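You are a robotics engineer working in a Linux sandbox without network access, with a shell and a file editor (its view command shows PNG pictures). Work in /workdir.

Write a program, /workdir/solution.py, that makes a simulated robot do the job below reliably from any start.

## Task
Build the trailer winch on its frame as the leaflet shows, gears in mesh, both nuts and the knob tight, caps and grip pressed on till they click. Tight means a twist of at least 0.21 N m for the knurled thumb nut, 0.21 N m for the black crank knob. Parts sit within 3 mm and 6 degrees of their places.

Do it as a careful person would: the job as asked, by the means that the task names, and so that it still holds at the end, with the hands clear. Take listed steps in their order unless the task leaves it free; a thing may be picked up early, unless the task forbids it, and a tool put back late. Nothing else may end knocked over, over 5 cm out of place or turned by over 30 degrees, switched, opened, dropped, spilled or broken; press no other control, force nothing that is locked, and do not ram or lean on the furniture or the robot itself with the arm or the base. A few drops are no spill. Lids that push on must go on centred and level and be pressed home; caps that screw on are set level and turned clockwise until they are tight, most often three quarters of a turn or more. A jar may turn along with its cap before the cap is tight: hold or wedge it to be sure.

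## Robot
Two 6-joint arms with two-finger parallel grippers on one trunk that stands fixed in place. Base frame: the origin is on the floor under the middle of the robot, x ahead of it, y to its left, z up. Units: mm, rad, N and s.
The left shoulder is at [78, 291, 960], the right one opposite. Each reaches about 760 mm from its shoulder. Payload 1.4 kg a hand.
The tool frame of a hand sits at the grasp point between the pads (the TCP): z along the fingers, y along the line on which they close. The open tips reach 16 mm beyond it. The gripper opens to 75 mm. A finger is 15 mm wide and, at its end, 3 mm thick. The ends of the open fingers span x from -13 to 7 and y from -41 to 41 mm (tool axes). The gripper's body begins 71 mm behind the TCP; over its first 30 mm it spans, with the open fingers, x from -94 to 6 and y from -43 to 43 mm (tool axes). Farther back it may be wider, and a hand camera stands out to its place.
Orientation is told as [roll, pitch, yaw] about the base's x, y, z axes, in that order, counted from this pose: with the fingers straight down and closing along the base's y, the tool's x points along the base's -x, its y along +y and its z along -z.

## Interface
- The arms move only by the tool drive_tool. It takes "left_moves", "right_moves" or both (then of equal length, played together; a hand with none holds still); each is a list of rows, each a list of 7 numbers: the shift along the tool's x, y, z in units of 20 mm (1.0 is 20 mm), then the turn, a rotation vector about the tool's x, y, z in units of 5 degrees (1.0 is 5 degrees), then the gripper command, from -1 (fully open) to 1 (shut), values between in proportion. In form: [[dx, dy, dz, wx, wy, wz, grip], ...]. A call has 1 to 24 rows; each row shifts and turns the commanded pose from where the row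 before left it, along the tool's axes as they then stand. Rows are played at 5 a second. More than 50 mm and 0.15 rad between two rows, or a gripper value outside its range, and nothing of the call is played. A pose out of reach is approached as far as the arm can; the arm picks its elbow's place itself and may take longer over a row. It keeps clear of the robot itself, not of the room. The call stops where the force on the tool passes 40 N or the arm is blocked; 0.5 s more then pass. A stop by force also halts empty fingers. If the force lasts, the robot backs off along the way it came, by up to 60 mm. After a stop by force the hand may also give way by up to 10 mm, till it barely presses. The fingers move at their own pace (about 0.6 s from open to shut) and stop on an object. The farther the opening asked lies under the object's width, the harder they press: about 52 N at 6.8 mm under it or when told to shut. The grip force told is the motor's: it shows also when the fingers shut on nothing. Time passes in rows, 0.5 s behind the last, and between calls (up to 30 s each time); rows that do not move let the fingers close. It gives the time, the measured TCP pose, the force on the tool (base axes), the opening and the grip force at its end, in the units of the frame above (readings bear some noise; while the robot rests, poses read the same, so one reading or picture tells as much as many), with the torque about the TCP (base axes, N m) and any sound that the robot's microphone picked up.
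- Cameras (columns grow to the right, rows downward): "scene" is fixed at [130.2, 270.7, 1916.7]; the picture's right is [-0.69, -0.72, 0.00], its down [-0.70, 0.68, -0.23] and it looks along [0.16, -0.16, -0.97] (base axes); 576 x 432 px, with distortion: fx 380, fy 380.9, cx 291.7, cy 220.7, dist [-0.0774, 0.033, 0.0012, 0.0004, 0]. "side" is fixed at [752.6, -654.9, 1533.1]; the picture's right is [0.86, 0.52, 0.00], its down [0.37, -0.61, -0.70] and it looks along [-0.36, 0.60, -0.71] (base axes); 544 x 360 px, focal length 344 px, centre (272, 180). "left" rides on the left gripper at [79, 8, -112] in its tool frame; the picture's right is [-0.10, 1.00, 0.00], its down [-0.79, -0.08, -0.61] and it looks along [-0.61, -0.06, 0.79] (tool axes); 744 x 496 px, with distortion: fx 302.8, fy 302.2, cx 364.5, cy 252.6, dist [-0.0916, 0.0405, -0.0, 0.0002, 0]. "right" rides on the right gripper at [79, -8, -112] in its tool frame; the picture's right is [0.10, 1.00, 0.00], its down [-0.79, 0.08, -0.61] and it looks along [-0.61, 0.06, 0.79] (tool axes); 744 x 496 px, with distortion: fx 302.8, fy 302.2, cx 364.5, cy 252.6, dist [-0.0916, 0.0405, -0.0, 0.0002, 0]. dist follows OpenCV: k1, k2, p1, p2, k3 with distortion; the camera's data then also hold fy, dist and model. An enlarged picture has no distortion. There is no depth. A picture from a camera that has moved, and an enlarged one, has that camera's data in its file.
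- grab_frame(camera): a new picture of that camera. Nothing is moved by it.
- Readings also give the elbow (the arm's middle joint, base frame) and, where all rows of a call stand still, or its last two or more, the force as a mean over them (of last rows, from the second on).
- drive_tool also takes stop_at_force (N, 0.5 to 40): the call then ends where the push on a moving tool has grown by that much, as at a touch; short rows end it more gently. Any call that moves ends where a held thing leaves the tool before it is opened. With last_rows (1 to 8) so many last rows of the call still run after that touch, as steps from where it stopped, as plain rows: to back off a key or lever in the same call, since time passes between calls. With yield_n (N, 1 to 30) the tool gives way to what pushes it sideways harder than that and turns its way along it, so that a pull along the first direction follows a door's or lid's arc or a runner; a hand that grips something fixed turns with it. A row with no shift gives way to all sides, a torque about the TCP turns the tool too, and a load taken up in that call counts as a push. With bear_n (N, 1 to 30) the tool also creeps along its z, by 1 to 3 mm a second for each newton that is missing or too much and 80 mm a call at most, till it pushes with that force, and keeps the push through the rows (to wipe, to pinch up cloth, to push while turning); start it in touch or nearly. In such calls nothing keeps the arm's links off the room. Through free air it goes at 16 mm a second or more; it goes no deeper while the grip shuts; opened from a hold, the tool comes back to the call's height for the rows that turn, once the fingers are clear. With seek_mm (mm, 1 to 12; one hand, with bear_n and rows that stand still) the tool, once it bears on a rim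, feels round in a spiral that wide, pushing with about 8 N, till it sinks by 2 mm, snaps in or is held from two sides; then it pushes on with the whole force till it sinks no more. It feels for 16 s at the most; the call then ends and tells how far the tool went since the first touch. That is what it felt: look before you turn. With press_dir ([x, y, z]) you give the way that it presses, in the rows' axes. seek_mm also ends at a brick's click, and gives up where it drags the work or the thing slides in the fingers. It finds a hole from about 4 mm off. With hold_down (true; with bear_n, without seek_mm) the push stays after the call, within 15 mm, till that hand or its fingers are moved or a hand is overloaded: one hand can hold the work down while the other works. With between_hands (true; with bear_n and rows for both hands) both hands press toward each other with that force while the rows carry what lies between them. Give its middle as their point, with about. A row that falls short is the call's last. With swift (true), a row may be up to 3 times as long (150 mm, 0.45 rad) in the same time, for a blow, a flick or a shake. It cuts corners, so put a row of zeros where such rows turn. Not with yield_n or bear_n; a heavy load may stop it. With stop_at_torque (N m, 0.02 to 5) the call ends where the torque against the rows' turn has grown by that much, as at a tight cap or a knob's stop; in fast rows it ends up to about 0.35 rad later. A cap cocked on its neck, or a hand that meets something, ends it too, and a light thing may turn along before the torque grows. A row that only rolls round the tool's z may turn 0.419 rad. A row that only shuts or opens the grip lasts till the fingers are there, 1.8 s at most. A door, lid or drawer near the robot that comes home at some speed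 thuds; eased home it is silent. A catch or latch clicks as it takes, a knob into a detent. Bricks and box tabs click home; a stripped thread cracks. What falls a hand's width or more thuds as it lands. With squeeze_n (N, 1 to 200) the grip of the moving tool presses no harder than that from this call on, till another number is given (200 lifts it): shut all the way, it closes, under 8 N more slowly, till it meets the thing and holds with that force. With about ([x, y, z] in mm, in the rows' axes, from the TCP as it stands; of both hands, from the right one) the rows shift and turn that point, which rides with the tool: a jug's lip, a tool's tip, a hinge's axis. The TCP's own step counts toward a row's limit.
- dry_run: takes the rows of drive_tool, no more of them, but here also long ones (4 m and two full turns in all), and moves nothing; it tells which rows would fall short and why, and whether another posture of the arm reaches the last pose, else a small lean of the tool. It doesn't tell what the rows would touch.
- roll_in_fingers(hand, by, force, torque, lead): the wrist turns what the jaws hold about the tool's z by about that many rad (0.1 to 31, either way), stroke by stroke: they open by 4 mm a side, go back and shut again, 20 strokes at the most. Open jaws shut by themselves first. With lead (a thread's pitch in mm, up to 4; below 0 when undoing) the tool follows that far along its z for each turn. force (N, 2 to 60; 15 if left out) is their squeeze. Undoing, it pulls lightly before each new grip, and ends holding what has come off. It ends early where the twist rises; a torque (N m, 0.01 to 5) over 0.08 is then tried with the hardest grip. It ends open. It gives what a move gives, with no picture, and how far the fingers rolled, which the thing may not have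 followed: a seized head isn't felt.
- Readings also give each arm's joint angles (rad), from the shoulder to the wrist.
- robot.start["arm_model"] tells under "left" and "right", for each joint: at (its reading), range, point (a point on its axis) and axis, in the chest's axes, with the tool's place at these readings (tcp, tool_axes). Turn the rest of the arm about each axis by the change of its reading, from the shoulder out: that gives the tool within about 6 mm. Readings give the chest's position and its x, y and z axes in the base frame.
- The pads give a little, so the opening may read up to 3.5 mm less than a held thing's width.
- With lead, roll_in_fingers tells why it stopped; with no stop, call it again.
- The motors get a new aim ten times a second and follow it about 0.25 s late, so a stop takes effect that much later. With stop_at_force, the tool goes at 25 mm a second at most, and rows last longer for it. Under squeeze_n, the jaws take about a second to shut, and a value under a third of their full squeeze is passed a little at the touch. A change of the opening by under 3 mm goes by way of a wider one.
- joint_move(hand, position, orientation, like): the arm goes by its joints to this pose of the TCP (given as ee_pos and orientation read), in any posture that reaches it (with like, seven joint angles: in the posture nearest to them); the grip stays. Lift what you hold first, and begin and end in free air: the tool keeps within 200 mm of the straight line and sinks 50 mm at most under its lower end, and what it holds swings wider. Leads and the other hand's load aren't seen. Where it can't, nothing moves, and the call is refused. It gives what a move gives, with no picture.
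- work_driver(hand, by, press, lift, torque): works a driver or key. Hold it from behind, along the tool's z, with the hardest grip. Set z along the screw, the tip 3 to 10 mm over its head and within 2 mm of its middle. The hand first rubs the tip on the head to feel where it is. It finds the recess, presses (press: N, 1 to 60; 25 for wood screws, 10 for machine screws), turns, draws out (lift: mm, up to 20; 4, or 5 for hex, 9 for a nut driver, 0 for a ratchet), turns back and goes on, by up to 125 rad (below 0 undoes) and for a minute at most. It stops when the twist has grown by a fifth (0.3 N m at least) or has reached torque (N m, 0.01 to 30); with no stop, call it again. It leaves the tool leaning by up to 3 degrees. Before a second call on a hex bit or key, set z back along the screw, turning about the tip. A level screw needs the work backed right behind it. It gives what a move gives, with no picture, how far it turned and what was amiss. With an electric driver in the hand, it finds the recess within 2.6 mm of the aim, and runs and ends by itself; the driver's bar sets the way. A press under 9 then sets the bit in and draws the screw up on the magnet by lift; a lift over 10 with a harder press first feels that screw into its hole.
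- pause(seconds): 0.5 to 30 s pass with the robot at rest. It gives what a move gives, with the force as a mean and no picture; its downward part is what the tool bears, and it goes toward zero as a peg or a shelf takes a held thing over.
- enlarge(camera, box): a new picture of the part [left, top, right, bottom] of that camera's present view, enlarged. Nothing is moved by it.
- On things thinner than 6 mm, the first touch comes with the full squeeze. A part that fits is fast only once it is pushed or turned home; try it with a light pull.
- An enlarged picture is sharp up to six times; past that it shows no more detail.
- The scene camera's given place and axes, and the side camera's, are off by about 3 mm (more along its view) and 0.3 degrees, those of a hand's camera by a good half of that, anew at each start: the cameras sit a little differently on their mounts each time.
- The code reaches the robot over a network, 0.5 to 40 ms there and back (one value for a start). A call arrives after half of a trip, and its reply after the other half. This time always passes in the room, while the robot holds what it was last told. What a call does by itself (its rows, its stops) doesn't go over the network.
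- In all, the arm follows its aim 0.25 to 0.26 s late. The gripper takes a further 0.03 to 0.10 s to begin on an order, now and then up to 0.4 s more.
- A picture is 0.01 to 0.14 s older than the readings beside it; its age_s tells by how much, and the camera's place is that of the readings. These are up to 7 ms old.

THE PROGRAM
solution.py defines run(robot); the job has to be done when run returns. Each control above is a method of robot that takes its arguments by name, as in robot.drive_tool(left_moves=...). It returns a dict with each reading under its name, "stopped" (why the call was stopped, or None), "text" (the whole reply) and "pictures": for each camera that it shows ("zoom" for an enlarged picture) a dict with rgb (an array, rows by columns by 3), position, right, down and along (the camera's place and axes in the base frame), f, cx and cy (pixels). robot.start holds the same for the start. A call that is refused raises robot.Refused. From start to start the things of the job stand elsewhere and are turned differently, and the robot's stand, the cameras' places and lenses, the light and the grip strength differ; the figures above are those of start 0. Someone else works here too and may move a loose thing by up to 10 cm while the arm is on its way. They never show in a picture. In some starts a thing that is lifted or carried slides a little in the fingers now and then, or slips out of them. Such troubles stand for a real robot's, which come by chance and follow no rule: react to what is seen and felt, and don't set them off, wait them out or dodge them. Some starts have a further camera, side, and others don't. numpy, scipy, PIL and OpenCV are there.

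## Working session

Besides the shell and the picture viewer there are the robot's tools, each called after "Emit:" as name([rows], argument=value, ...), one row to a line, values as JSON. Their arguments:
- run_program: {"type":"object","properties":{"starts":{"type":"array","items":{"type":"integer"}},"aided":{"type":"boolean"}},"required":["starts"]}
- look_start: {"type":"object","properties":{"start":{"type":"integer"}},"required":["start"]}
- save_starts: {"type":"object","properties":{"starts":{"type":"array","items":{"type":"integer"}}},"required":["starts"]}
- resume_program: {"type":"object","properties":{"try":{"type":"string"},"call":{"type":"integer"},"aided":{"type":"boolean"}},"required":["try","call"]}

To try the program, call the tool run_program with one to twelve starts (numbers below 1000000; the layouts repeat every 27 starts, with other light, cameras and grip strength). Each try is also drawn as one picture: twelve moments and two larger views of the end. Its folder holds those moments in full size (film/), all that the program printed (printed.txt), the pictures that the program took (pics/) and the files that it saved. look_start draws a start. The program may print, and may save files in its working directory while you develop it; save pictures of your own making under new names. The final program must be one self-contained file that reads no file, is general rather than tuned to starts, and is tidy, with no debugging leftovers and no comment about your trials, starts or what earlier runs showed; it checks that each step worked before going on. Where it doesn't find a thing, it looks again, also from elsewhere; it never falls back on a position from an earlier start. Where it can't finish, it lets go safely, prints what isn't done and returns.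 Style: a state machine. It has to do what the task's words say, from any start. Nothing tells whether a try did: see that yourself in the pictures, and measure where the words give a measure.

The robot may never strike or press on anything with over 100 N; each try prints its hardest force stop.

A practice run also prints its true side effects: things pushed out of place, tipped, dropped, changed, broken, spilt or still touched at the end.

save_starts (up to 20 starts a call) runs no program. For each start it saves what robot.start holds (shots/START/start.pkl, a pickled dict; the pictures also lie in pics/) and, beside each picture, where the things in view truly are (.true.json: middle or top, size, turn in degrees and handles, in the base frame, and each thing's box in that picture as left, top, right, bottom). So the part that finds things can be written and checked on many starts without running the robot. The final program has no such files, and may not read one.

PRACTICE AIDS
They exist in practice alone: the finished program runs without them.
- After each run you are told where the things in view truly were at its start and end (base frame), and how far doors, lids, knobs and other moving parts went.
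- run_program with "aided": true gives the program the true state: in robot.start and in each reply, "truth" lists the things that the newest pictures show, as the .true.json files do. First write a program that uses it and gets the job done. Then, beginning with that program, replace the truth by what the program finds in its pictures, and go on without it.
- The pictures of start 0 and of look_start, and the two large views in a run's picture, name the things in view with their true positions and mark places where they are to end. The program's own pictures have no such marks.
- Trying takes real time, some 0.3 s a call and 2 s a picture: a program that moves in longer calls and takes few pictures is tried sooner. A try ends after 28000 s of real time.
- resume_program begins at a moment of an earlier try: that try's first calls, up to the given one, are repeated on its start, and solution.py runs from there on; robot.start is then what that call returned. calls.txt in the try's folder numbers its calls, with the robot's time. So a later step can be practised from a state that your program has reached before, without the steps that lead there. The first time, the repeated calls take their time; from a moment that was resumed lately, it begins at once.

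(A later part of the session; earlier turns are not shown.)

Emit:
run_program(starts=[0,1,3,4,6,9,14,18,19,25], aided=true)

```text
start 0: the program ran to its end; ended at 1955 s after 1106 calls; force stops 0; side effects: none; picture: runs/023_start0/film.png
truly, at the start (base frame, mm): nylon thrust washer middle [337.0, 473.0, 760.0], turned -88.0 degrees; nylon thrust washer middle [338.0, 417.0, 760.0], turned -88.0 degrees; geared strap drum middle [599.0, 124.0, 765.0], turned -6.0 degrees; drum cheek middle [596.0, 285.0, 746.0], turned -173.0 degrees; pinion shaft middle [559.0, -45.0, 809.0], turned -128.0 degrees; ratchet ring middle [322.0, 553.0, 745.0], turned -22.0 degrees; red pawl middle [623.0, -127.0, 745.0], turned 139.0 degrees; spacer tube middle [362.0, 1.0, 775.0], turned -31.0 degrees; spacer tube middle [401.0, -257.0, 775.0], turned 161.0 degrees; upper side plate middle [442.0, 514.0, 756.0], turned -78.0 degrees; bronze bush middle [365.0, 255.0, 746.0], turned 122.0 degrees; winch crank middle [493.0, -198.0, 765.0], turned -69.0 degrees; knurled thumb nut middle [433.0, -45.0, 747.0], turned -30.0 degrees; knurled thumb nut middle [636.0, 4.0, 747.0], turned 112.0 degrees; black crank knob middle [553.0, -373.0, 748.0], turned 40.0 degrees; yellow pawl cap middle [442.0, -303.0, 746.0], turned -103.0 degrees
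truly, at the end (base frame, mm): nylon thrust washer middle [470.0, 190.0, 831.0], turned 169.0 degrees; geared strap drum middle [470.0, 190.0, 792.0], turned -21.0 degrees; drum cheek middle [470.0, 190.0, 824.0], turned -172.0 degrees; pinion shaft middle [470.0, 127.0, 813.0], turned -40.0 degrees; ratchet ring middle [470.0, 128.0, 780.0], turned -162.0 degrees; red pawl middle [450.0, 101.0, 780.0], turned -87.0 degrees; spacer tube middle [470.0, 265.0, 799.0], turned 0.0 degrees; spacer tube middle [470.0, 55.0, 799.0], turned -169.0 degrees; upper side plate middle [470.0, 161.0, 836.0], turned -90.0 degrees; bronze bush middle [470.0, 127.0, 841.0], turned -178.0 degrees; winch crank middle [469.0, 70.0, 882.0], turned -91.0 degrees; knurled thumb nut middle [470.0, 55.0, 845.0], turned -53.0 degrees; knurled thumb nut middle [470.0, 265.0, 845.0], turned 133.0 degrees; black crank knob middle [470.0, 127.0, 876.0], turned 108.0 degrees; yellow pawl cap middle [450.0, 88.0, 791.0], turned 76.0 degrees; blue axle cap middle [470.0, 190.0, 845.0], turned 65.0 degrees
The winch is built.

start 1: the program ran to its end; ended at 2718 s after 1574 calls; force stops 1, the hardest at 40 N; side effects: none; picture: runs/023_start1/film.png
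truly, at the start (base frame, mm): nylon thrust washer middle [352.0, 271.0, 760.0], turned -95.0 degrees; nylon thrust washer middle [347.0, 215.0, 760.0], turned -95.0 degrees; geared strap drum middle [343.0, 65.0, 765.0], turned -62.0 degrees; drum cheek middle [681.0, 391.0, 746.0], turned 65.0 degrees; pinion shaft middle [511.0, -220.0, 809.0], turned -80.0 degrees; ratchet ring middle [375.0, 466.0, 745.0], turned 110.0 degrees; red pawl middle [585.0, -145.0, 745.0], turned 159.0 degrees; spacer tube middle [328.0, -44.0, 775.0], turned -157.0 degrees; spacer tube middle [558.0, -380.0, 775.0], turned -124.0 degrees; upper side plate middle [453.0, 294.0, 756.0], turned -80.0 degrees; bronze bush middle [358.0, 385.0, 746.0], turned -43.0 degrees; winch crank middle [381.0, -380.0, 765.0], turned 151.0 degrees; knurled thumb nut middle [446.0, -255.0, 747.0], turned 63.0 degrees; knurled thumb nut middle [616.0, -388.0, 747.0], turned -17.0 degrees; black crank knob middle [626.0, -233.0, 748.0], turned 72.0 degrees; yellow pawl cap middle [385.0, -451.0, 746.0], turned -26.0 degrees
truly, at the end (base frame, mm): nylon thrust washer middle [470.0, 40.0, 765.0], turned -27.0 degrees; geared strap drum middle [470.0, 40.0, 792.0], turned -47.0 degrees; drum cheek middle [470.0, 40.0, 824.0], turned 25.0 degrees; pinion shaft middle [470.0, -23.0, 813.0], turned 34.0 degrees; ratchet ring middle [470.0, -23.0, 780.0], turned 32.0 degrees; red pawl middle [449.0, -49.0, 780.0], turned -86.0 degrees; spacer tube middle [470.0, -95.0, 799.0], turned -91.0 degrees; upper side plate middle [470.0, 10.0, 836.0], turned -90.0 degrees; bronze bush middle [470.0, -23.0, 841.0], turned -90.0 degrees; winch crank middle [479.0, -81.0, 882.0], turned -81.0 degrees; knurled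 thumb nut middle [470.0, 115.0, 845.0], turned 56.0 degrees; knurled thumb nut middle [470.0, -95.0, 845.0], turned -25.0 degrees; black crank knob middle [471.0, -24.0, 876.0], turned 36.0 degrees; blue axle cap middle [470.0, 40.0, 845.0], turned 53.0 degrees; crank grip middle [476.0, -171.0, 753.0], turned 3.0 degrees; winged lock nut middle [-5.0, 705.0, 751.0], turned 0.0 degrees
Stopped: not found: grip. Not done: grip

start 3: the program ran to its end; ended at 2287 s after 1366 calls; force stops 0; side effects: none; picture: runs/023_start3/film.png
truly, at the start (base frame, mm): nylon thrust washer middle [324.0, 256.0, 760.0], turned -79.0 degrees; nylon thrust washer middle [335.0, 201.0, 760.0], turned -79.0 degrees; geared strap drum middle [602.0, 155.0, 765.0], turned -7.0 degrees; drum cheek middle [620.0, 336.0, 746.0], turned 115.0 degrees; pinion shaft middle [523.0, -190.0, 809.0], turned -121.0 degrees; ratchet ring middle [326.0, 85.0, 745.0], turned -18.0 degrees; red pawl middle [418.0, -336.0, 745.0], turned 147.0 degrees; spacer tube middle [373.0, -7.0, 775.0], turned 81.0 degrees; spacer tube middle [366.0, -311.0, 775.0], turned 1.0 degrees; upper side plate middle [422.0, 372.0, 756.0], turned -92.0 degrees; bronze bush middle [349.0, 470.0, 746.0], turned -128.0 degrees; winch crank middle [404.0, -188.0, 765.0], turned 97.0 degrees; knurled thumb nut middle [602.0, -154.0, 747.0], turned 162.0 degrees; knurled thumb nut middle [572.0, -279.0, 747.0], turned 117.0 degrees; black crank knob middle [512.0, -323.0, 748.0], turned -123.0 degrees; yellow pawl cap middle [461.0, -187.0, 746.0], turned -99.0 degrees
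truly, at the end (base frame, mm): nylon thrust washer middle [470.0, 90.0, 831.0], turned -63.0 degrees; nylon thrust washer middle [470.0, 90.0, 765.0], turned -34.0 degrees; geared strap drum middle [470.0, 90.0, 792.0], turned 7.0 degrees; drum cheek middle [470.0, 90.0, 824.0], turned 87.0 degrees; pinion shaft middle [470.0, 27.0, 813.0], turned -154.0 degrees; ratchet ring middle [326.0, 85.0, 745.0], turned -18.0 degrees; red pawl middle [449.0, 1.0, 780.0], turned -87.0 degrees; spacer tube middle [470.0, 165.0, 799.0], turned 111.0 degrees; spacer tube middle [470.0, -45.0, 799.0], turned 30.0 degrees; upper side plate middle [469.0, 60.0, 836.0], turned -90.0 degrees; bronze bush middle [469.0, 27.0, 841.0], turned 157.0 degrees; winch crank middle [469.0, -31.0, 882.0], turned -90.0 degrees; knurled thumb nut middle [470.0, 165.0, 845.0], turned 154.0 degrees; knurled thumb nut middle [470.0, -45.0, 845.0], turned 110.0 degrees; black crank knob middle [469.0, 26.0, 876.0], turned -178.0 degrees; yellow pawl cap middle [450.0, -12.0, 791.0], turned -146.0 degrees
skipped ring the ring is not in sight
The winch is built.

start 4: the program ran to its end; ended at 928 s after 602 calls; force stops 2, the hardest at 40 N; side effects: none; picture: runs/023_start4/film.png
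truly, at the start (base frame, mm): nylon thrust washer middle [344.0, 438.0, 760.0], turned -85.0 degrees; nylon thrust washer middle [348.0, 382.0, 760.0], turned -85.0 degrees; geared strap drum middle [593.0, 175.0, 765.0], turned 100.0 degrees; drum cheek middle [538.0, 420.0, 746.0], turned -92.0 degrees; pinion shaft middle [606.0, -44.0, 809.0], turned -127.0 degrees; ratchet ring middle [350.0, 312.0, 745.0], turned -64.0 degrees; red pawl middle [713.0, -199.0, 745.0], turned -38.0 degrees; spacer tube middle [357.0, 33.0, 775.0], turned -83.0 degrees; spacer tube middle [594.0, -146.0, 775.0], turned 78.0 degrees; upper side plate middle [441.0, 490.0, 756.0], turned -88.0 degrees; bronze bush middle [331.0, 518.0, 746.0], turned -2.0 degrees; winch crank middle [336.0, 179.0, 765.0], turned 103.0 degrees; knurled thumb nut middle [355.0, -92.0, 747.0], turned 44.0 degrees; knurled thumb nut middle [460.0, -255.0, 747.0], turned -10.0 degrees; black crank knob middle [435.0, -71.0, 748.0], turned -75.0 degrees; yellow pawl cap middle [642.0, -312.0, 746.0], turned 176.0 degrees
truly, at the end (base frame, mm): nylon thrust washer middle [470.0, 190.0, 831.0], turned 170.0 degrees; nylon thrust washer middle [470.0, 190.0, 765.0], turned -161.0 degrees; geared strap drum middle [470.0, 190.0, 792.0], turned 69.0 degrees; drum cheek middle [470.0, 190.0, 824.0], turned -122.0 degrees; pinion shaft middle [470.0, 127.0, 813.0], turned -150.0 degrees; ratchet ring middle [470.0, 127.0, 780.0], turned 150.0 degrees; red pawl middle [714.0, -198.0, 745.0], turned -36.0 degrees; spacer tube middle [357.0, 33.0, 775.0], turned -83.0 degrees; spacer tube middle [594.0, -146.0, 775.0], turned 78.0 degrees; upper side plate middle [441.0, 490.0, 756.0], turned -88.0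 degrees; bronze bush middle [331.0, 518.0, 746.0], turned -2.0 degrees; winch crank middle [336.0, 179.0, 765.0], turned 103.0 degrees; knurled thumb nut middle [355.0, -92.0, 747.0], turned 44.0 degrees; knurled thumb nut middle [460.0, -255.0, 747.0], turned -10.0 degrees; black crank knob middle [435.0, -71.0, 748.0], turned -75.0 degrees; yellow pawl cap middle [642.0, -312.0, 746.0], turned 176.0 degrees
Stopped: the fingers missed the pawl. Not done: pawl, yellow cap, tube, tube, plate, bush, nut, nut, blue cap, crank, knob, grip

start 6: the program ran to its end; ended at 346 s after 227 calls; force stops 0; side effects: none; picture: runs/023_start6/film.png
truly, at the start (base frame, mm): nylon thrust washer middle [266.0, 353.0, 760.0], turned -90.0 degrees; nylon thrust washer middle [266.0, 297.0, 760.0], turned -90.0 degrees; geared strap drum middle [263.0, 149.0, 765.0], turned 125.0 degrees; drum cheek middle [689.0, 400.0, 746.0], turned -122.0 degrees; pinion shaft middle [485.0, -171.0, 809.0], turned -55.0 degrees; ratchet ring middle [532.0, 151.0, 745.0], turned -53.0 degrees; red pawl middle [310.0, -315.0, 745.0], turned 103.0 degrees; spacer tube middle [271.0, 15.0, 775.0], turned -131.0 degrees; spacer tube middle [361.0, -425.0, 775.0], turned 136.0 degrees; upper side plate middle [395.0, 398.0, 756.0], turned -103.0 degrees; bronze bush middle [293.0, 445.0, 746.0], turned 37.0 degrees; winch crank middle [317.0, -130.0, 765.0], turned -179.0 degrees; knurled thumb nut middle [572.0, -391.0, 747.0], turned -10.0 degrees; knurled thumb nut middle [546.0, 69.0, 747.0], turned -111.0 degrees; black crank knob middle [415.0, -258.0, 748.0], turned 77.0 degrees; yellow pawl cap middle [553.0, -225.0, 746.0], turned 102.0 degrees
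truly, at the end (base frame, mm): nylon thrust washer middle [420.0, 90.0, 831.0], turned 150.0 degrees; nylon thrust washer middle [420.0, 90.0, 765.0], turned -56.0 degrees; geared strap drum middle [420.0, 90.0, 792.0], turned 162.0 degrees; drum cheek middle [420.0, 89.0, 824.0], turned -164.0 degrees; pinion shaft middle [420.0, 27.0, 813.0], turned -89.0 degrees; ratchet ring middle [532.0, 151.0, 745.0], turned -53.0 degrees; red pawl middle [310.0, -315.0, 745.0], turned 103.0 degrees; spacer tube middle [271.0, 15.0, 775.0], turned -131.0 degrees; spacer tube middle [361.0, -425.0, 775.0], turned 136.0 degrees; upper side plate middle [395.0, 398.0, 756.0], turned -103.0 degrees; bronze bush middle [293.0, 445.0, 746.0], turned 37.0 degrees; winch crank middle [317.0, -130.0, 765.0], turned -179.0 degrees; knurled thumb nut middle [572.0, -391.0, 747.0], turned -10.0 degrees; knurled thumb nut middle [546.0, 69.0, 747.0], turned -111.0 degrees; black crank knob middle [415.0, -258.0, 748.0], turned 77.0 degrees; yellow pawl cap middle [553.0, -225.0, 746.0], turned 102.0 degrees
", line 24, in run
    state = state()
  File "/workdir/src/n_main.py", line 72, in choose
    self.thing = min(self.spare_parts(), key=lambda thing: norm(thing.at - seat))
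                 ~~~^^^^^^^^^^^^^^^^^^^^^^^^^^^^^^^^^^^^^^^^^^^^^^^^^^^^^^^^^^^^^
ValueError: min() iterable argument is empty

start 9: the program ran to its end; ended at 2016 s after 1273 calls; force stops 0; side effects: none; picture: runs/023_start9/film.png
truly, at the start (base frame, mm): nylon thrust washer middle [344.0, 407.0, 760.0], turned -73.0 degrees; nylon thrust washer middle [361.0, 354.0, 760.0], turned -73.0 degrees; geared strap drum middle [579.0, 381.0, 765.0], turned -82.0 degrees; drum cheek middle [586.0, 603.0, 746.0], turned 56.0 degrees; pinion shaft middle [525.0, -62.0, 809.0], turned -91.0 degrees; ratchet ring middle [334.0, 530.0, 745.0], turned 18.0 degrees; red pawl middle [345.0, -174.0, 745.0], turned -3.0 degrees; spacer tube middle [375.0, 90.0, 775.0], turned -173.0 degrees; spacer tube middle [381.0, 15.0, 775.0], turned -168.0 degrees; upper side plate middle [459.0, 448.0, 756.0], turned -88.0 degrees; bronze bush middle [611.0, 504.0, 746.0], turned 138.0 degrees; winch crank middle [611.0, 16.0, 765.0], turned -93.0 degrees; knurled thumb nut middle [352.0, 160.0, 747.0], turned 46.0 degrees; knurled thumb nut middle [714.0, -58.0, 747.0], turned -146.0 degrees; black crank knob middle [675.0, -136.0, 748.0], turned -97.0 degrees; yellow pawl cap middle [520.0, -288.0, 746.0], turned 54.0 degrees
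truly, at the end (base frame, mm): nylon thrust washer middle [470.0, 190.0, 831.0], turned -163.0 degrees; nylon thrust washer middle [470.0, 190.0, 765.0], turned -58.0 degrees; geared strap drum middle [470.0, 190.0, 792.0], turned -104.0 degrees; drum cheek middle [470.0, 190.0, 824.0], turned 11.0 degrees; pinion shaft middle [470.0, 127.0, 813.0], turned -34.0 degrees; ratchet ring middle [470.0, 127.0, 780.0], turned -94.0 degrees; red pawl middle [449.0, 101.0, 780.0], turned -88.0 degrees; spacer tube middle [470.0, 265.0, 799.0], turned -97.0 degrees; spacer tube middle [470.0, 55.0, 799.0], turned -153.0 degrees; upper side plate middle [470.0, 160.0, 836.0], turned -90.0 degrees; bronze bush middle [470.0, 127.0, 841.0], turned 90.0 degrees; winch crank middle [475.0, 69.0, 882.0], turned -86.0 degrees; knurled thumb nut middle [470.0, 265.0, 845.0], turned 82.0 degrees; knurled thumb nut middle [721.0, -53.0, 747.0], turned -149.0 degrees; black crank knob middle [470.0, 126.0, 876.0], turned -103.0 degrees; yellow pawl cap middle [450.0, 88.0, 791.0], turned 114.0 degrees
skipped nut the nut is out of reach
Stopped: the grip is not in sight. Not done: grip

start 14: the program ran to its end; ended at 2119 s after 1221 calls; force stops 0; side effects: none; picture: runs/023_start14/film.png
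truly, at the start (base frame, mm): nylon thrust washer middle [388.0, 433.0, 760.0], turned -100.0 degrees; nylon thrust washer middle [379.0, 378.0, 760.0], turned -100.0 degrees; geared strap drum middle [619.0, 370.0, 765.0], turned -162.0 degrees; drum cheek middle [605.0, 619.0, 746.0], turned 122.0 degrees; pinion shaft middle [602.0, -65.0, 809.0], turned -58.0 degrees; ratchet ring middle [727.0, 489.0, 745.0], turned -158.0 degrees; red pawl middle [413.0, -64.0, 745.0], turned -41.0 degrees; spacer tube middle [678.0, -250.0, 775.0], turned 125.0 degrees; spacer tube middle [456.0, -190.0, 775.0], turned -4.0 degrees; upper side plate middle [478.0, 409.0, 756.0], turned -91.0 degrees; bronze bush middle [366.0, 236.0, 746.0], turned -93.0 degrees; winch crank middle [644.0, 126.0, 765.0], turned -122.0 degrees; knurled thumb nut middle [557.0, -189.0, 747.0], turned -41.0 degrees; knurled thumb nut middle [563.0, -132.0, 747.0], turned 76.0 degrees; black crank knob middle [538.0, -388.0, 748.0], turned -162.0 degrees; yellow pawl cap middle [482.0, -130.0, 746.0], turned -39.0 degrees
truly, at the end (base frame, mm): nylon thrust washer middle [520.0, 140.0, 831.0], turned -144.0 degrees; nylon thrust washer middle [520.0, 140.0, 765.0], turned 126.0 degrees; geared strap drum middle [520.0, 140.0, 792.0], turned -176.0 degrees; drum cheek middle [520.0, 140.0, 824.0], turned 78.0 degrees; pinion shaft middle [520.0, 77.0, 813.0], turned -37.0 degrees; ratchet ring middle [520.0, 78.0, 780.0], turned 83.0 degrees; red pawl middle [499.0, 51.0, 780.0], turned -87.0 degrees; spacer tube middle [520.0, 5.0, 799.0], turned 155.0 degrees; spacer tube middle [520.0, 215.0, 799.0], turned 34.0 degrees; upper side plate middle [519.0, 110.0, 836.0], turned -90.0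 degrees; bronze bush middle [519.0, 77.0, 841.0], turned -112.0 degrees; winch crank middle [517.0, 19.0, 882.0], turned -92.0 degrees; knurled thumb nut middle [520.0, 5.0, 845.0], turned -47.0 degrees; knurled thumb nut middle [520.0, 215.0, 845.0], turned 52.0 degrees; black crank knob middle [519.0, 76.0, 876.0], turned 167.0 degrees; yellow pawl cap middle [500.0, 38.0, 791.0], turned -8.0 degrees
The winch is built.

start 18: the program ran to its end; ended at 1510 s after 1161 calls; force stops 0; side effects: none; picture: runs/023_start18/film.png
truly, at the start (base frame, mm): nylon thrust washer middle [404.0, 343.0, 760.0], turned -108.0 degrees; nylon thrust washer middle [387.0, 289.0, 760.0], turned -108.0 degrees; geared strap drum middle [600.0, 296.0, 765.0], turned -100.0 degrees; drum cheek middle [511.0, 635.0, 746.0], turned 51.0 degrees; pinion shaft middle [470.0, -75.0, 809.0], turned -101.0 degrees; ratchet ring middle [419.0, 192.0, 745.0], turned -48.0 degrees; red pawl middle [537.0, -192.0, 745.0], turned 112.0 degrees; spacer tube middle [631.0, -144.0, 775.0], turned 126.0 degrees; spacer tube middle [390.0, -104.0, 775.0], turned 1.0 degrees; upper side plate middle [485.0, 415.0, 756.0], turned -90.0 degrees; bronze bush middle [374.0, 600.0, 746.0], turned -92.0 degrees; winch crank middle [785.0, -110.0, 765.0], turned 156.0 degrees; knurled thumb nut middle [386.0, -331.0, 747.0], turned -3.0 degrees; knurled thumb nut middle [641.0, -40.0, 747.0], turned -36.0 degrees; black crank knob middle [765.0, -232.0, 748.0], turned -37.0 degrees; yellow pawl cap middle [591.0, -177.0, 746.0], turned -123.0 degrees
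truly, at the end (base frame, mm): geared strap drum middle [520.0, 140.0, 792.0], turned -122.0 degrees; drum cheek middle [520.0, 140.0, 824.0], turned -3.0 degrees; pinion shaft middle [520.0, 77.0, 813.0], turned -30.0 degrees; red pawl middle [499.0, 51.0, 780.0], turned -87.0 degrees; spacer tube middle [520.0, 5.0, 799.0], turned 150.0 degrees; spacer tube middle [520.0, 215.0, 799.0], turned 36.0 degrees; upper side plate middle [520.0, 109.0, 836.0], turned -90.0 degrees; bronze bush middle [520.0, 76.0, 841.0], turned -160.0 degrees; winch crank middle [519.0, 16.0, 876.0], turned -90.0 degrees; knurled thumb nut middle [386.0, -331.0, 747.0], turned -3.0 degrees; knurled thumb nut middle [641.0, -40.0, 747.0], turned -36.0 degrees; black crank knob middle [781.0, -230.0, 748.0], turned -27.0 degrees; blue axle cap middle [520.0, 140.0, 845.0], turned 26.0 degrees; crank grip middle [518.0, -44.0, 887.0], turned -170.0 degrees; winged lock nut middle [45.0, 805.0, 751.0], turned 0.0 degrees; winged lock nut middle [125.0, 805.0, 751.0], turned 0.0 degrees
skipped nut the nut is out of reach
skipped nut the nut is out of reach
skipped knob the knob is out of reach
The winch is built.

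start 19: the program ran to its end; ended at 643 s after 410 calls; force stops 1, the hardest at 40 N; side effects: none; picture: runs/023_start19/film.png
truly, at the start (base frame, mm): nylon thrust washer middle [334.0, 388.0, 760.0], turned -103.0 degrees; nylon thrust washer middle [322.0, 333.0, 760.0], turned -103.0 degrees; geared strap drum middle [584.0, 197.0, 765.0], turned 19.0 degrees; drum cheek middle [616.0, 376.0, 746.0], turned -5.0 degrees; pinion shaft middle [489.0, -30.0, 809.0], turned -96.0 degrees; ratchet ring middle [292.0, 83.0, 745.0], turned 157.0 degrees; red pawl middle [572.0, -60.0, 745.0], turned -178.0 degrees; spacer tube middle [497.0, -274.0, 775.0], turned -81.0 degrees; spacer tube middle [595.0, -212.0, 775.0], turned 50.0 degrees; upper side plate middle [463.0, 496.0, 756.0], turned -89.0 degrees; bronze bush middle [731.0, 493.0, 746.0], turned 174.0 degrees; winch crank middle [374.0, -82.0, 765.0], turned -24.0 degrees; knurled thumb nut middle [594.0, -274.0, 747.0], turned -8.0 degrees; knurled thumb nut middle [715.0, -103.0, 747.0], turned 33.0 degrees; black crank knob middle [352.0, 130.0, 748.0], turned 180.0 degrees; yellow pawl cap middle [569.0, 98.0, 746.0], turned 140.0 degrees
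truly, at the end (base frame, mm): nylon thrust washer middle [470.0, 190.0, 831.0], turned 161.0 degrees; nylon thrust washer middle [470.0, 190.0, 765.0], turned 170.0 degrees; geared strap drum middle [470.0, 190.0, 792.0], turned 129.0 degrees; drum cheek middle [470.0, 190.0, 824.0], turned -26.0 degrees; pinion shaft middle [618.0, 174.0, 756.0], turned 127.0 degrees; ratchet ring middle [623.0, 179.0, 757.0], turned 135.0 degrees; red pawl middle [572.0, -60.0, 745.0], turned -178.0 degrees; spacer tube middle [497.0, -274.0, 775.0], turned -81.0 degrees; spacer tube middle [595.0, -212.0, 775.0], turned 50.0 degrees; upper side plate middle [463.0, 496.0, 756.0], turned -89.0 degrees; bronze bush middle [731.0, 493.0, 746.0], turned 174.0 degrees; winch crank middle [367.0, -62.0, 765.0], turned -9.0 degrees; knurled thumb nut middle [594.0, -274.0, 747.0], turned -8.0 degrees; knurled thumb nut middle [715.0, -103.0, 747.0], turned 33.0 degrees; black crank knob middle [352.0, 130.0, 748.0], turned 180.0 degrees; yellow pawl cap middle [569.0, 98.0, 746.0], turned 140.0 degrees
Stopped: the ring is not in sight. Not done: ring, pawl, yellow cap, tube, tube, plate, bush, nut, nut, blue cap, crank, knob, grip

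start 25: the program ran to its end; ended at 2199 s after 1247 calls; force stops 0; side effects: none; picture: runs/023_start25/film.png
truly, at the start (base frame, mm): nylon thrust washer middle [356.0, 368.0, 760.0], turned -98.0 degrees; nylon thrust washer middle [348.0, 313.0, 760.0], turned -98.0 degrees; geared strap drum middle [347.0, 189.0, 765.0], turned 6.0 degrees; drum cheek middle [728.0, 442.0, 746.0], turned 45.0 degrees; pinion shaft middle [503.0, -84.0, 809.0], turned -66.0 degrees; ratchet ring middle [616.0, 239.0, 745.0], turned 88.0 degrees; red pawl middle [377.0, 30.0, 745.0], turned 86.0 degrees; spacer tube middle [405.0, -186.0, 775.0], turned -22.0 degrees; spacer tube middle [681.0, 43.0, 775.0], turned 142.0 degrees; upper side plate middle [461.0, 460.0, 756.0], turned -91.0 degrees; bronze bush middle [318.0, 493.0, 746.0], turned -150.0 degrees; winch crank middle [591.0, -217.0, 765.0], turned -91.0 degrees; knurled thumb nut middle [397.0, -92.0, 747.0], turned -42.0 degrees; knurled thumb nut middle [376.0, -304.0, 747.0], turned 39.0 degrees; black crank knob middle [305.0, -159.0, 748.0], turned -163.0 degrees; yellow pawl cap middle [329.0, 93.0, 746.0], turned 170.0 degrees
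truly, at the end (base frame, mm): nylon thrust washer middle [470.0, 140.0, 831.0], turned -128.0 degrees; nylon thrust washer middle [470.0, 140.0, 765.0], turned -172.0 degrees; geared strap drum middle [470.0, 140.0, 792.0], turned -14.0 degrees; drum cheek middle [470.0, 140.0, 824.0], turned 20.0 degrees; pinion shaft middle [470.0, 77.0, 813.0], turned -30.0 degrees; ratchet ring middle [470.0, 77.0, 780.0], turned 28.0 degrees; red pawl middle [449.0, 51.0, 780.0], turned -87.0 degrees; spacer tube middle [470.0, 215.0, 799.0], turned 148.0 degrees; upper side plate middle [470.0, 110.0, 836.0], turned -90.0 degrees; bronze bush middle [470.0, 77.0, 841.0], turned 158.0 degrees; winch crank middle [476.0, 19.0, 882.0], turned -84.0 degrees; knurled thumb nut middle [470.0, 215.0, 845.0], turned -52.0 degrees; knurled thumb nut middle [470.0, 5.0, 845.0], turned 132.0 degrees; black crank knob middle [470.0, 76.0, 876.0], turned 150.0 degrees; yellow pawl cap middle [450.0, 38.0, 791.0], turned 65.0 degrees; blue axle cap middle [470.0, 140.0, 845.0], turned -136.0 degrees
The winch is built.
```

```bash
cd /workdir; for s in 0 1 3 4 6 9 14 18 19 25; do echo "== $s $(stat -c %y runs/023_start$s/notes.txt | cut -c12-19)"; grep -E "MISHAP|SKIPPED|thud|missing \['" runs/023_start$s/notes.txt | cut -c1-130 | awk '{k=$0; sub(/^\[[0-9 ]*\]/,"",k); if(k!=p) print; p=k}' | head -14; done
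```

```text
== 0 20:07:53
== 1 20:31:28
[503 783] MISHAP Stopped('out of reach')
[536 839] MISHAP Stopped('stopped in row 7 (left hand): the force on the tool passed its limit at 40 N (the readings are from afte
[1347 2413] MISHAP Stopped('the grip does not go on')
[1478 2635] MISHAP Stopped('stopped in row 3 (left hand): the arm was blocked; the commanded pose is now the measured one')
[1511 2684]   REPLY heard: thud
[1515 2688] MISHAP Lost('the grip is not in its place')
[1536 2706] missing ['grip']
[1536 2706] MISHAP Lost('not found: grip')
[1554 2709] missing ['grip']
[1554 2709] MISHAP Lost('not found: grip')
[1572 2714] missing ['grip']
[1572 2714] MISHAP Lost('not found: grip')
== 3 20:16:40
[236 359] MISHAP Lost('the ring is not in sight')
[401 544] SKIPPED ring
[430 582] MISHAP Lost('the pawl is not in sight')
== 4 19:28:36
[197 292] MISHAP Stopped('stopped in row 2 (right hand): the force on the tool passed its limit at 40 N (the readings are from aft
[337 510] MISHAP Lost('the fingers missed the pawl')
== 6 19:17:47
[17 8] missing ['ring']
== 9 20:08:09
[632 1042] MISHAP Lost('the fingers missed the nut')
[652 1062] MISHAP Lost('the nut is out of reach')
[727 1102] SKIPPED nut
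[1114 1805] MISHAP Stopped('the grip does not go on')
[1143 1847]   REPLY heard: thud
[1147 1850] MISHAP Lost('the grip is not in its place')
[1172 1883] MISHAP Lost('the grip is not in sight')
== 14 20:11:31
[89 144] MISHAP Stopped('stopped in row 11 (left hand): the held thing left the tool; the commanded pose is now the measured one')
[95 147] MISHAP Lost('the drum is not in its place')
[808 1349] MISHAP Lost('the fingers missed the nut')
== 18 19:48:26
[280 435] MISHAP Lost('the pawl is not in sight')
[582 885] MISHAP Lost('the nut is out of reach')
[682 944] SKIPPED nut
[698 952] MISHAP Lost('the nut is out of reach')
[794 1003] SKIPPED nut
[981 1336] MISHAP Lost('the fingers missed the knob')
[1002 1354] MISHAP Lost('the knob is out of reach')
[1087 1394] SKIPPED knob
== 19 19:25:35
[217 336] MISHAP Lost('the ring is not in sight')
[341 517] MISHAP Stopped('stopped in row 13 (right hand): the held thing left the tool; the commanded pose is now the measured one
[355 539] MISHAP Lost('the ring is not in sight')
== 25 20:12:49
[278 439] MISHAP Stopped('stopped in row 7 (left hand): the held thing left the tool; the commanded pose is now the measured one')
[499 758] MISHAP Stopped('stopped in row 4 (left hand): the held thing left the tool; the commanded pose is now the measured one')
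```

View /workdir/runs/023_start0/film.png

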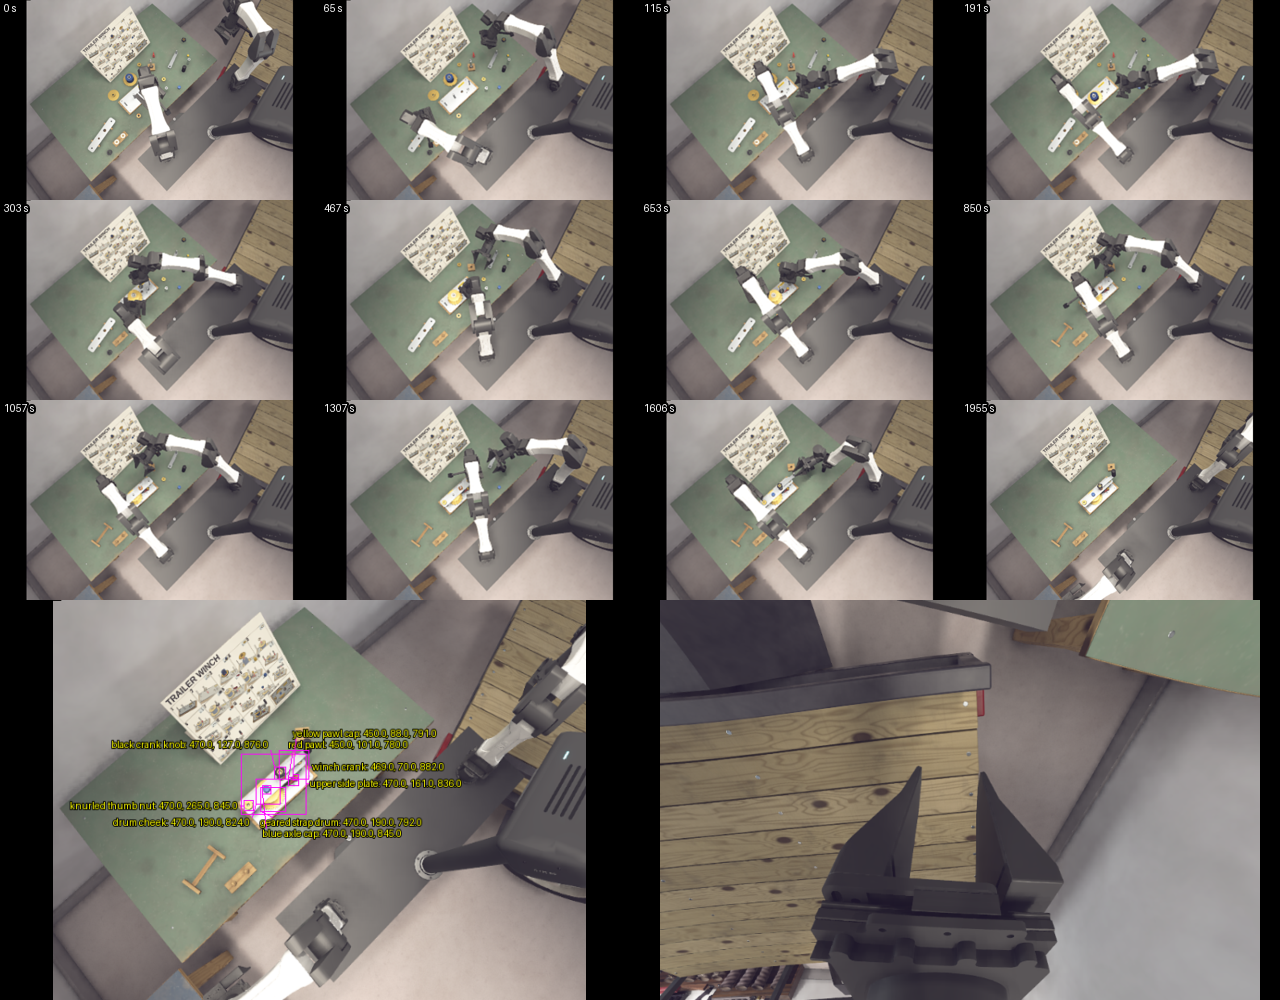

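```bash
cd /workdir; cat dev/n.sh; cat > dev/w.sh <<'E'
#!/bin/bash
# w.sh DIR from to [width] [exclude-regex]
awk -v a=$2 -v b=$3 '{n=substr($1,2)+0; if(n>=a&&n<=b) print}' /workdir/runs/$1/notes.txt | grep -vE "${5:-settle|  sink}" | sed -E 's/ +/ /g; s/\[ /[/g' | cut -c1-${4:-150}
E
chmod +x dev/w.sh; dev/w.sh 023_start3 228 237; grep -h "find ring" runs/023_start*/notes.txt | awk '{print $5,$6,$7}' | uniq | head -40 | tr '\n' ' '; echo; dev/w.sh 023_start19 205 260 150 "settle|sink|find"; grep -n -A14 '"ring"' src/c_parts.py | head -40
```

```text
#!/bin/bash
# brief notes of a run dir
grep -v "fit \[\|TRUTH\|settle\|route\|find \|plan \|vantage\|CHECKPOINT choose\|CHECKPOINT tick\|CHECKPOINT surv\|CHECKPOINT calib\|missing \[\]\|fingers \|take err\|  off \|  sink \|make way" /workdir/runs/$1/notes.txt | cut -c1-${2:-150} | sed 's/np.True_/T/g; s/np.False_/F/g; s/  */ /g; s/CHECKPOINT/CK/'
[229 347] fit ['shaft'] 808 sup 0.35 odd 4.4 [0.29 1.45 0.42 -0.07 0.25 -0.09] 
[229 347] fit ['shaft'] 808 sup 0.34 odd 3.3 [0.29 1.44 0.28 -0.15 0.24 -0.08] wide
[229 347] TRUTH shaft err [-3.32 -0.31 1.32] yaw -0.2 [470.0, 27.0, 813.0] [748.0, 879.0] lean 0.1
[230 347] fit ['shaft'] 585 sup 0.28 odd 6.6 [-0.74 -0.54 1.47 -0.08 -0.09 0.11] 
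[230 347] fit ['shaft'] 585 sup 0.30 odd 4.7 [-0.75 -0.81 1.57 -0.76 -0.15 0.16] wide
[230 347] TRUTH shaft err [-3.66 -0.66 0.81] yaw -0.2 [470.0, 27.0, 813.0] [748.0, 879.0] lean 0.0
[230 347] CHECK shaft[np.True_, np.True_] [0.06 -0.13 -0.1 0.1 0.06 0.24] [0.7 -0.2 -0.8] 23.0
[230 347] CHECKPOINT tick_off shaft
[230 347] CHECKPOINT choose ring
[230 347] CHECKPOINT fetch ring
[230 347] plan ring take 0.0 put 1.1 direct 1.4
[230 347] -> right tilt 35 cost 1.4 True heading 87 75 [322.13 84.19 739.98] [466.31 26.36 774.81]
[230 347] route right [4. 7. 15. 24.]
[230 347] route left [-21. -21. -21. -21. -21. -23. -24. -25. -24. -23.]
[230 347] route left [-21. -21. -21. -21. -21. -23. -24. -25. -24. -23.]
[230 347] make way left 3 of 21
[235 359] TRUTH ring err [-3.87 -0.81 -0.02] yaw -0.0 [326.0, 85.0, 745.0] [740.0, 750.0] lean 0.0
[236 359] TRUTH ring err [-3.87 -0.81 -0.02] yaw -0.0 [326.0, 85.0, 745.0] [740.0, 750.0] lean 0.0
[236 359] MISHAP Lost('the ring is not in sight')
[236 359] CHECKPOINT recover ring
[0.34]   [0.35]   [0.34 0.06]  [0.36]   [0.37]   [0.36]   [0.3]   [0.28]   [0.34]   [0.11 0.07 0.02 [0.34 0.04]  
[205 322] drop 0.0
[205 322] lined up [1.29 -1.42 19.3 -0.41 -0.56 -0.04] [0.3 0.3 -0.9] 13.3
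[207 324] sunk [-0.95 0.98 10.72 0.25 0.21 -0.05] [-1.3 0.2 -1. ] 13.3
[208 325] lowered [-0.83 0.37 0.88 0.12 0.13 -0.13] [-0.5 0.1 0. ] 13.3
[210 329] CHECKPOINT inspect shaft
[212 330] fit ['shaft'] 592 sup 0.39 odd 1.4 [0.38 -0.6 0.73 -0.12 0.02 -0.01] 
[212 330] fit ['shaft'] 592 sup 0.40 odd 0.4 [0.38 -0.48 0.92 0.11 0.01 0. ] wide
[212 330] TRUTH shaft err [-5.07 4.01 0.25] yaw 0.8 [470.0, 128.0, 813.0] [748.0, 879.0] lean 0.2
[213 330] fit ['shaft'] 489 sup 0.33 odd 2.6 [-0.16 0.44 0.87 -0.08 -0.37 0.06] 
[213 330] fit ['shaft'] 489 sup 0.33 odd 0.9 [-0.15 0.54 1.3 0.56 -0.74 0.08] wide
[213 330] TRUTH shaft err [-4.92 4.08 0.58] yaw 0.6 [470.0, 128.0, 813.0] [748.0, 879.0] lean 0.2
[213 330] CHECK shaft[np.True_, np.True_] [0.27 0.01 -0.21 -0.1 0.1 -0.29] [-1.1 -0.3 -1.1] 22.7
[213 330] CHECKPOINT tick_off shaft
[213 330] CHECKPOINT choose ring
[213 330] CHECKPOINT fetch ring
[213 330] plan ring take 0.0 put 1.0 direct 1.0
[213 330] -> right tilt 40 cost 1.0 True heading 82 75 [287.36 86.66 740. ] [465.09 131.96 774.58]
[213 330] route right [31.]
[216 336] fit ['ring'] 406 sup 0.00 odd 0.0 [-0.02 -0.09 -0.05 -0.02 0.04 -0.04] 
[216 336] fit ['ring'] 406 sup 0.04 odd 5.4 [6.58 -1.04 -1.8 0.19 -4.56 2.63] wide
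[216 336] TRUTH ring err [-42.64 94.66 -0. ] yaw -0.7 [330.0, -8.0, 745.0] [740.0, 750.0] lean 0.0
[217 336] fit ['ring'] 406 sup 0.00 odd 0.0 [0.01 -0.06 -0.04 -0.02 -0.02 0.01] 
[217 336] fit ['ring'] 406 sup 0.04 odd 1.4 [6.37 -2.24 -3.23 0.32 -5.07 2.92] wide
[217 336] TRUTH ring err [-42.64 94.66 -0. ] yaw -0.7 [330.0, -8.0, 745.0] [740.0, 750.0] lean 0.0
[217 336] MISHAP Lost('the ring is not in sight')
[217 336] CHECKPOINT recover ring
[220 341] CHECKPOINT survey ring
[220 341] route left [20. 20. 20. 20. 20. 20. 20. 20. 20. 19.]
[221 346] route right [-4. -4. -4. -4. -4. -5. -5. -6. -6. -5.]
[238 354] missing []
[238 354] CHECKPOINT choose ring
[238 354] CHECKPOINT fetch ring
[238 354] plan ring take 0.0 put 1.0 direct 1.0
[238 354] -> right tilt 40 cost 1.0 True heading 84 75 [325.75 -3.52 740. ] [465.09 131.96 774.58]
[238 354] route right [-4. -4. -4. -5. -7. -9. -9. -10. -10. -9.]
[243 371] fit ['ring'] 403 sup 0.33 odd 5.4 [2.59 -0.38 1.37 0.54 -0.54 -0.17] 
[243 371] fit ['ring'] 403 sup 0.33 odd 2.8 [2.59 -0.34 1.43 0.66 -0.46 -0.27] wide
[243 371] TRUTH ring err [-6.27 4.92 -0.04] yaw 0.3 [330.0, -8.0, 745.0] [740.0, 750.0] lean 0.0
[246 374] fit ['ring'] 377 sup 0.37 odd 2.2 [0.01 0.13 0.87 0.83 -0.29 -0.12] 
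[246 374] fit ['ring'] 377 sup 0.37 odd 1.6 [0.02 0.14 0.93 0.83 -0.31 -0.11] wide
[246 374] TRUTH ring err [-6.3 5.18 -0.04] yaw 0.2 [330.0, -8.0, 745.0] [740.0, 750.0] lean 0.0
[248 378] take err [0.53 -0.13 0.6 ]
[249 379] width 33.6 of 35 [0.11 0.07 0.63]
[252 382] fit ['ring'] 317 sup 0.43 odd 7.7 [0.15 -1.03 -2.48 0.69 0.29 -0.06] 
[252 382] fit ['ring'] 317 sup 0.43 odd 1.2 [0.15 -1.03 -2.79 0.76 0.29 -0.06] wide
[252 382] TRUTH ring err [-4.95 5.03 0.36] yaw 0.4 [329.0, -8.0, 769.0] [763.0, 774.0] lean 0.8
[252 382] CHECKPOINT fit ring
[252 382] route right [0. 3. 9. 16. 21. 40.]
[253 387] route left [-5. -5. -5. -5. -5. -5. -5. -6. -6. -6.]
[254 387] route left [20. 20. 20. 20. 20. 20. 20. 20. 19. 20.]
[255 387] route left [20. 20. 20. 20. 20. 20. 20. 20. 20. 20.]
[256 387] route left [20. 20. 20. 20. 20. 20. 20. 20. 20. 20.]
[257 387] vantage left moves 0.66
129:    "ring": ring_shape(),
130-    "pawl": pawl_shape(),
131-    "yellow cap": Shape().pin(8, 0, 11.6, 7.35, 1.5).paint("yellow", circle(4), 11.6),
132-    "tube": Shape().rod(9.5, 0, 70).holes(70, 4.6).paint("white", circle(7), 70),
133-    "plate": plate_shape(),
134-    "bush": Shape().rod(9, 0, 3.6).rod(14, 3.6, 12.6).holes(12.6, 7.3)
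135-                   .paint("bronze", circle(10.2), 12.6),
136-    "nut": nut_shape(),
137-    "blue cap": Shape().pin(11.5, 0, 13.2, 10.9, 1.5).paint("blue", circle(6), 13.2),
138-    "crank": crank_shape(),
139-    "knob": knob_shape(),
140-    "grip": Shape().pin(13.4, 0, 66, 10.7, 3).paint("black", circle(6), 66),
141-    "stand": stand_shape(),
142-    "rack": rack_shape(),
143-    "block": Shape(1.0).slab(50, 50, 0, 0, 20).paint("wood", circle(20), 20),
```

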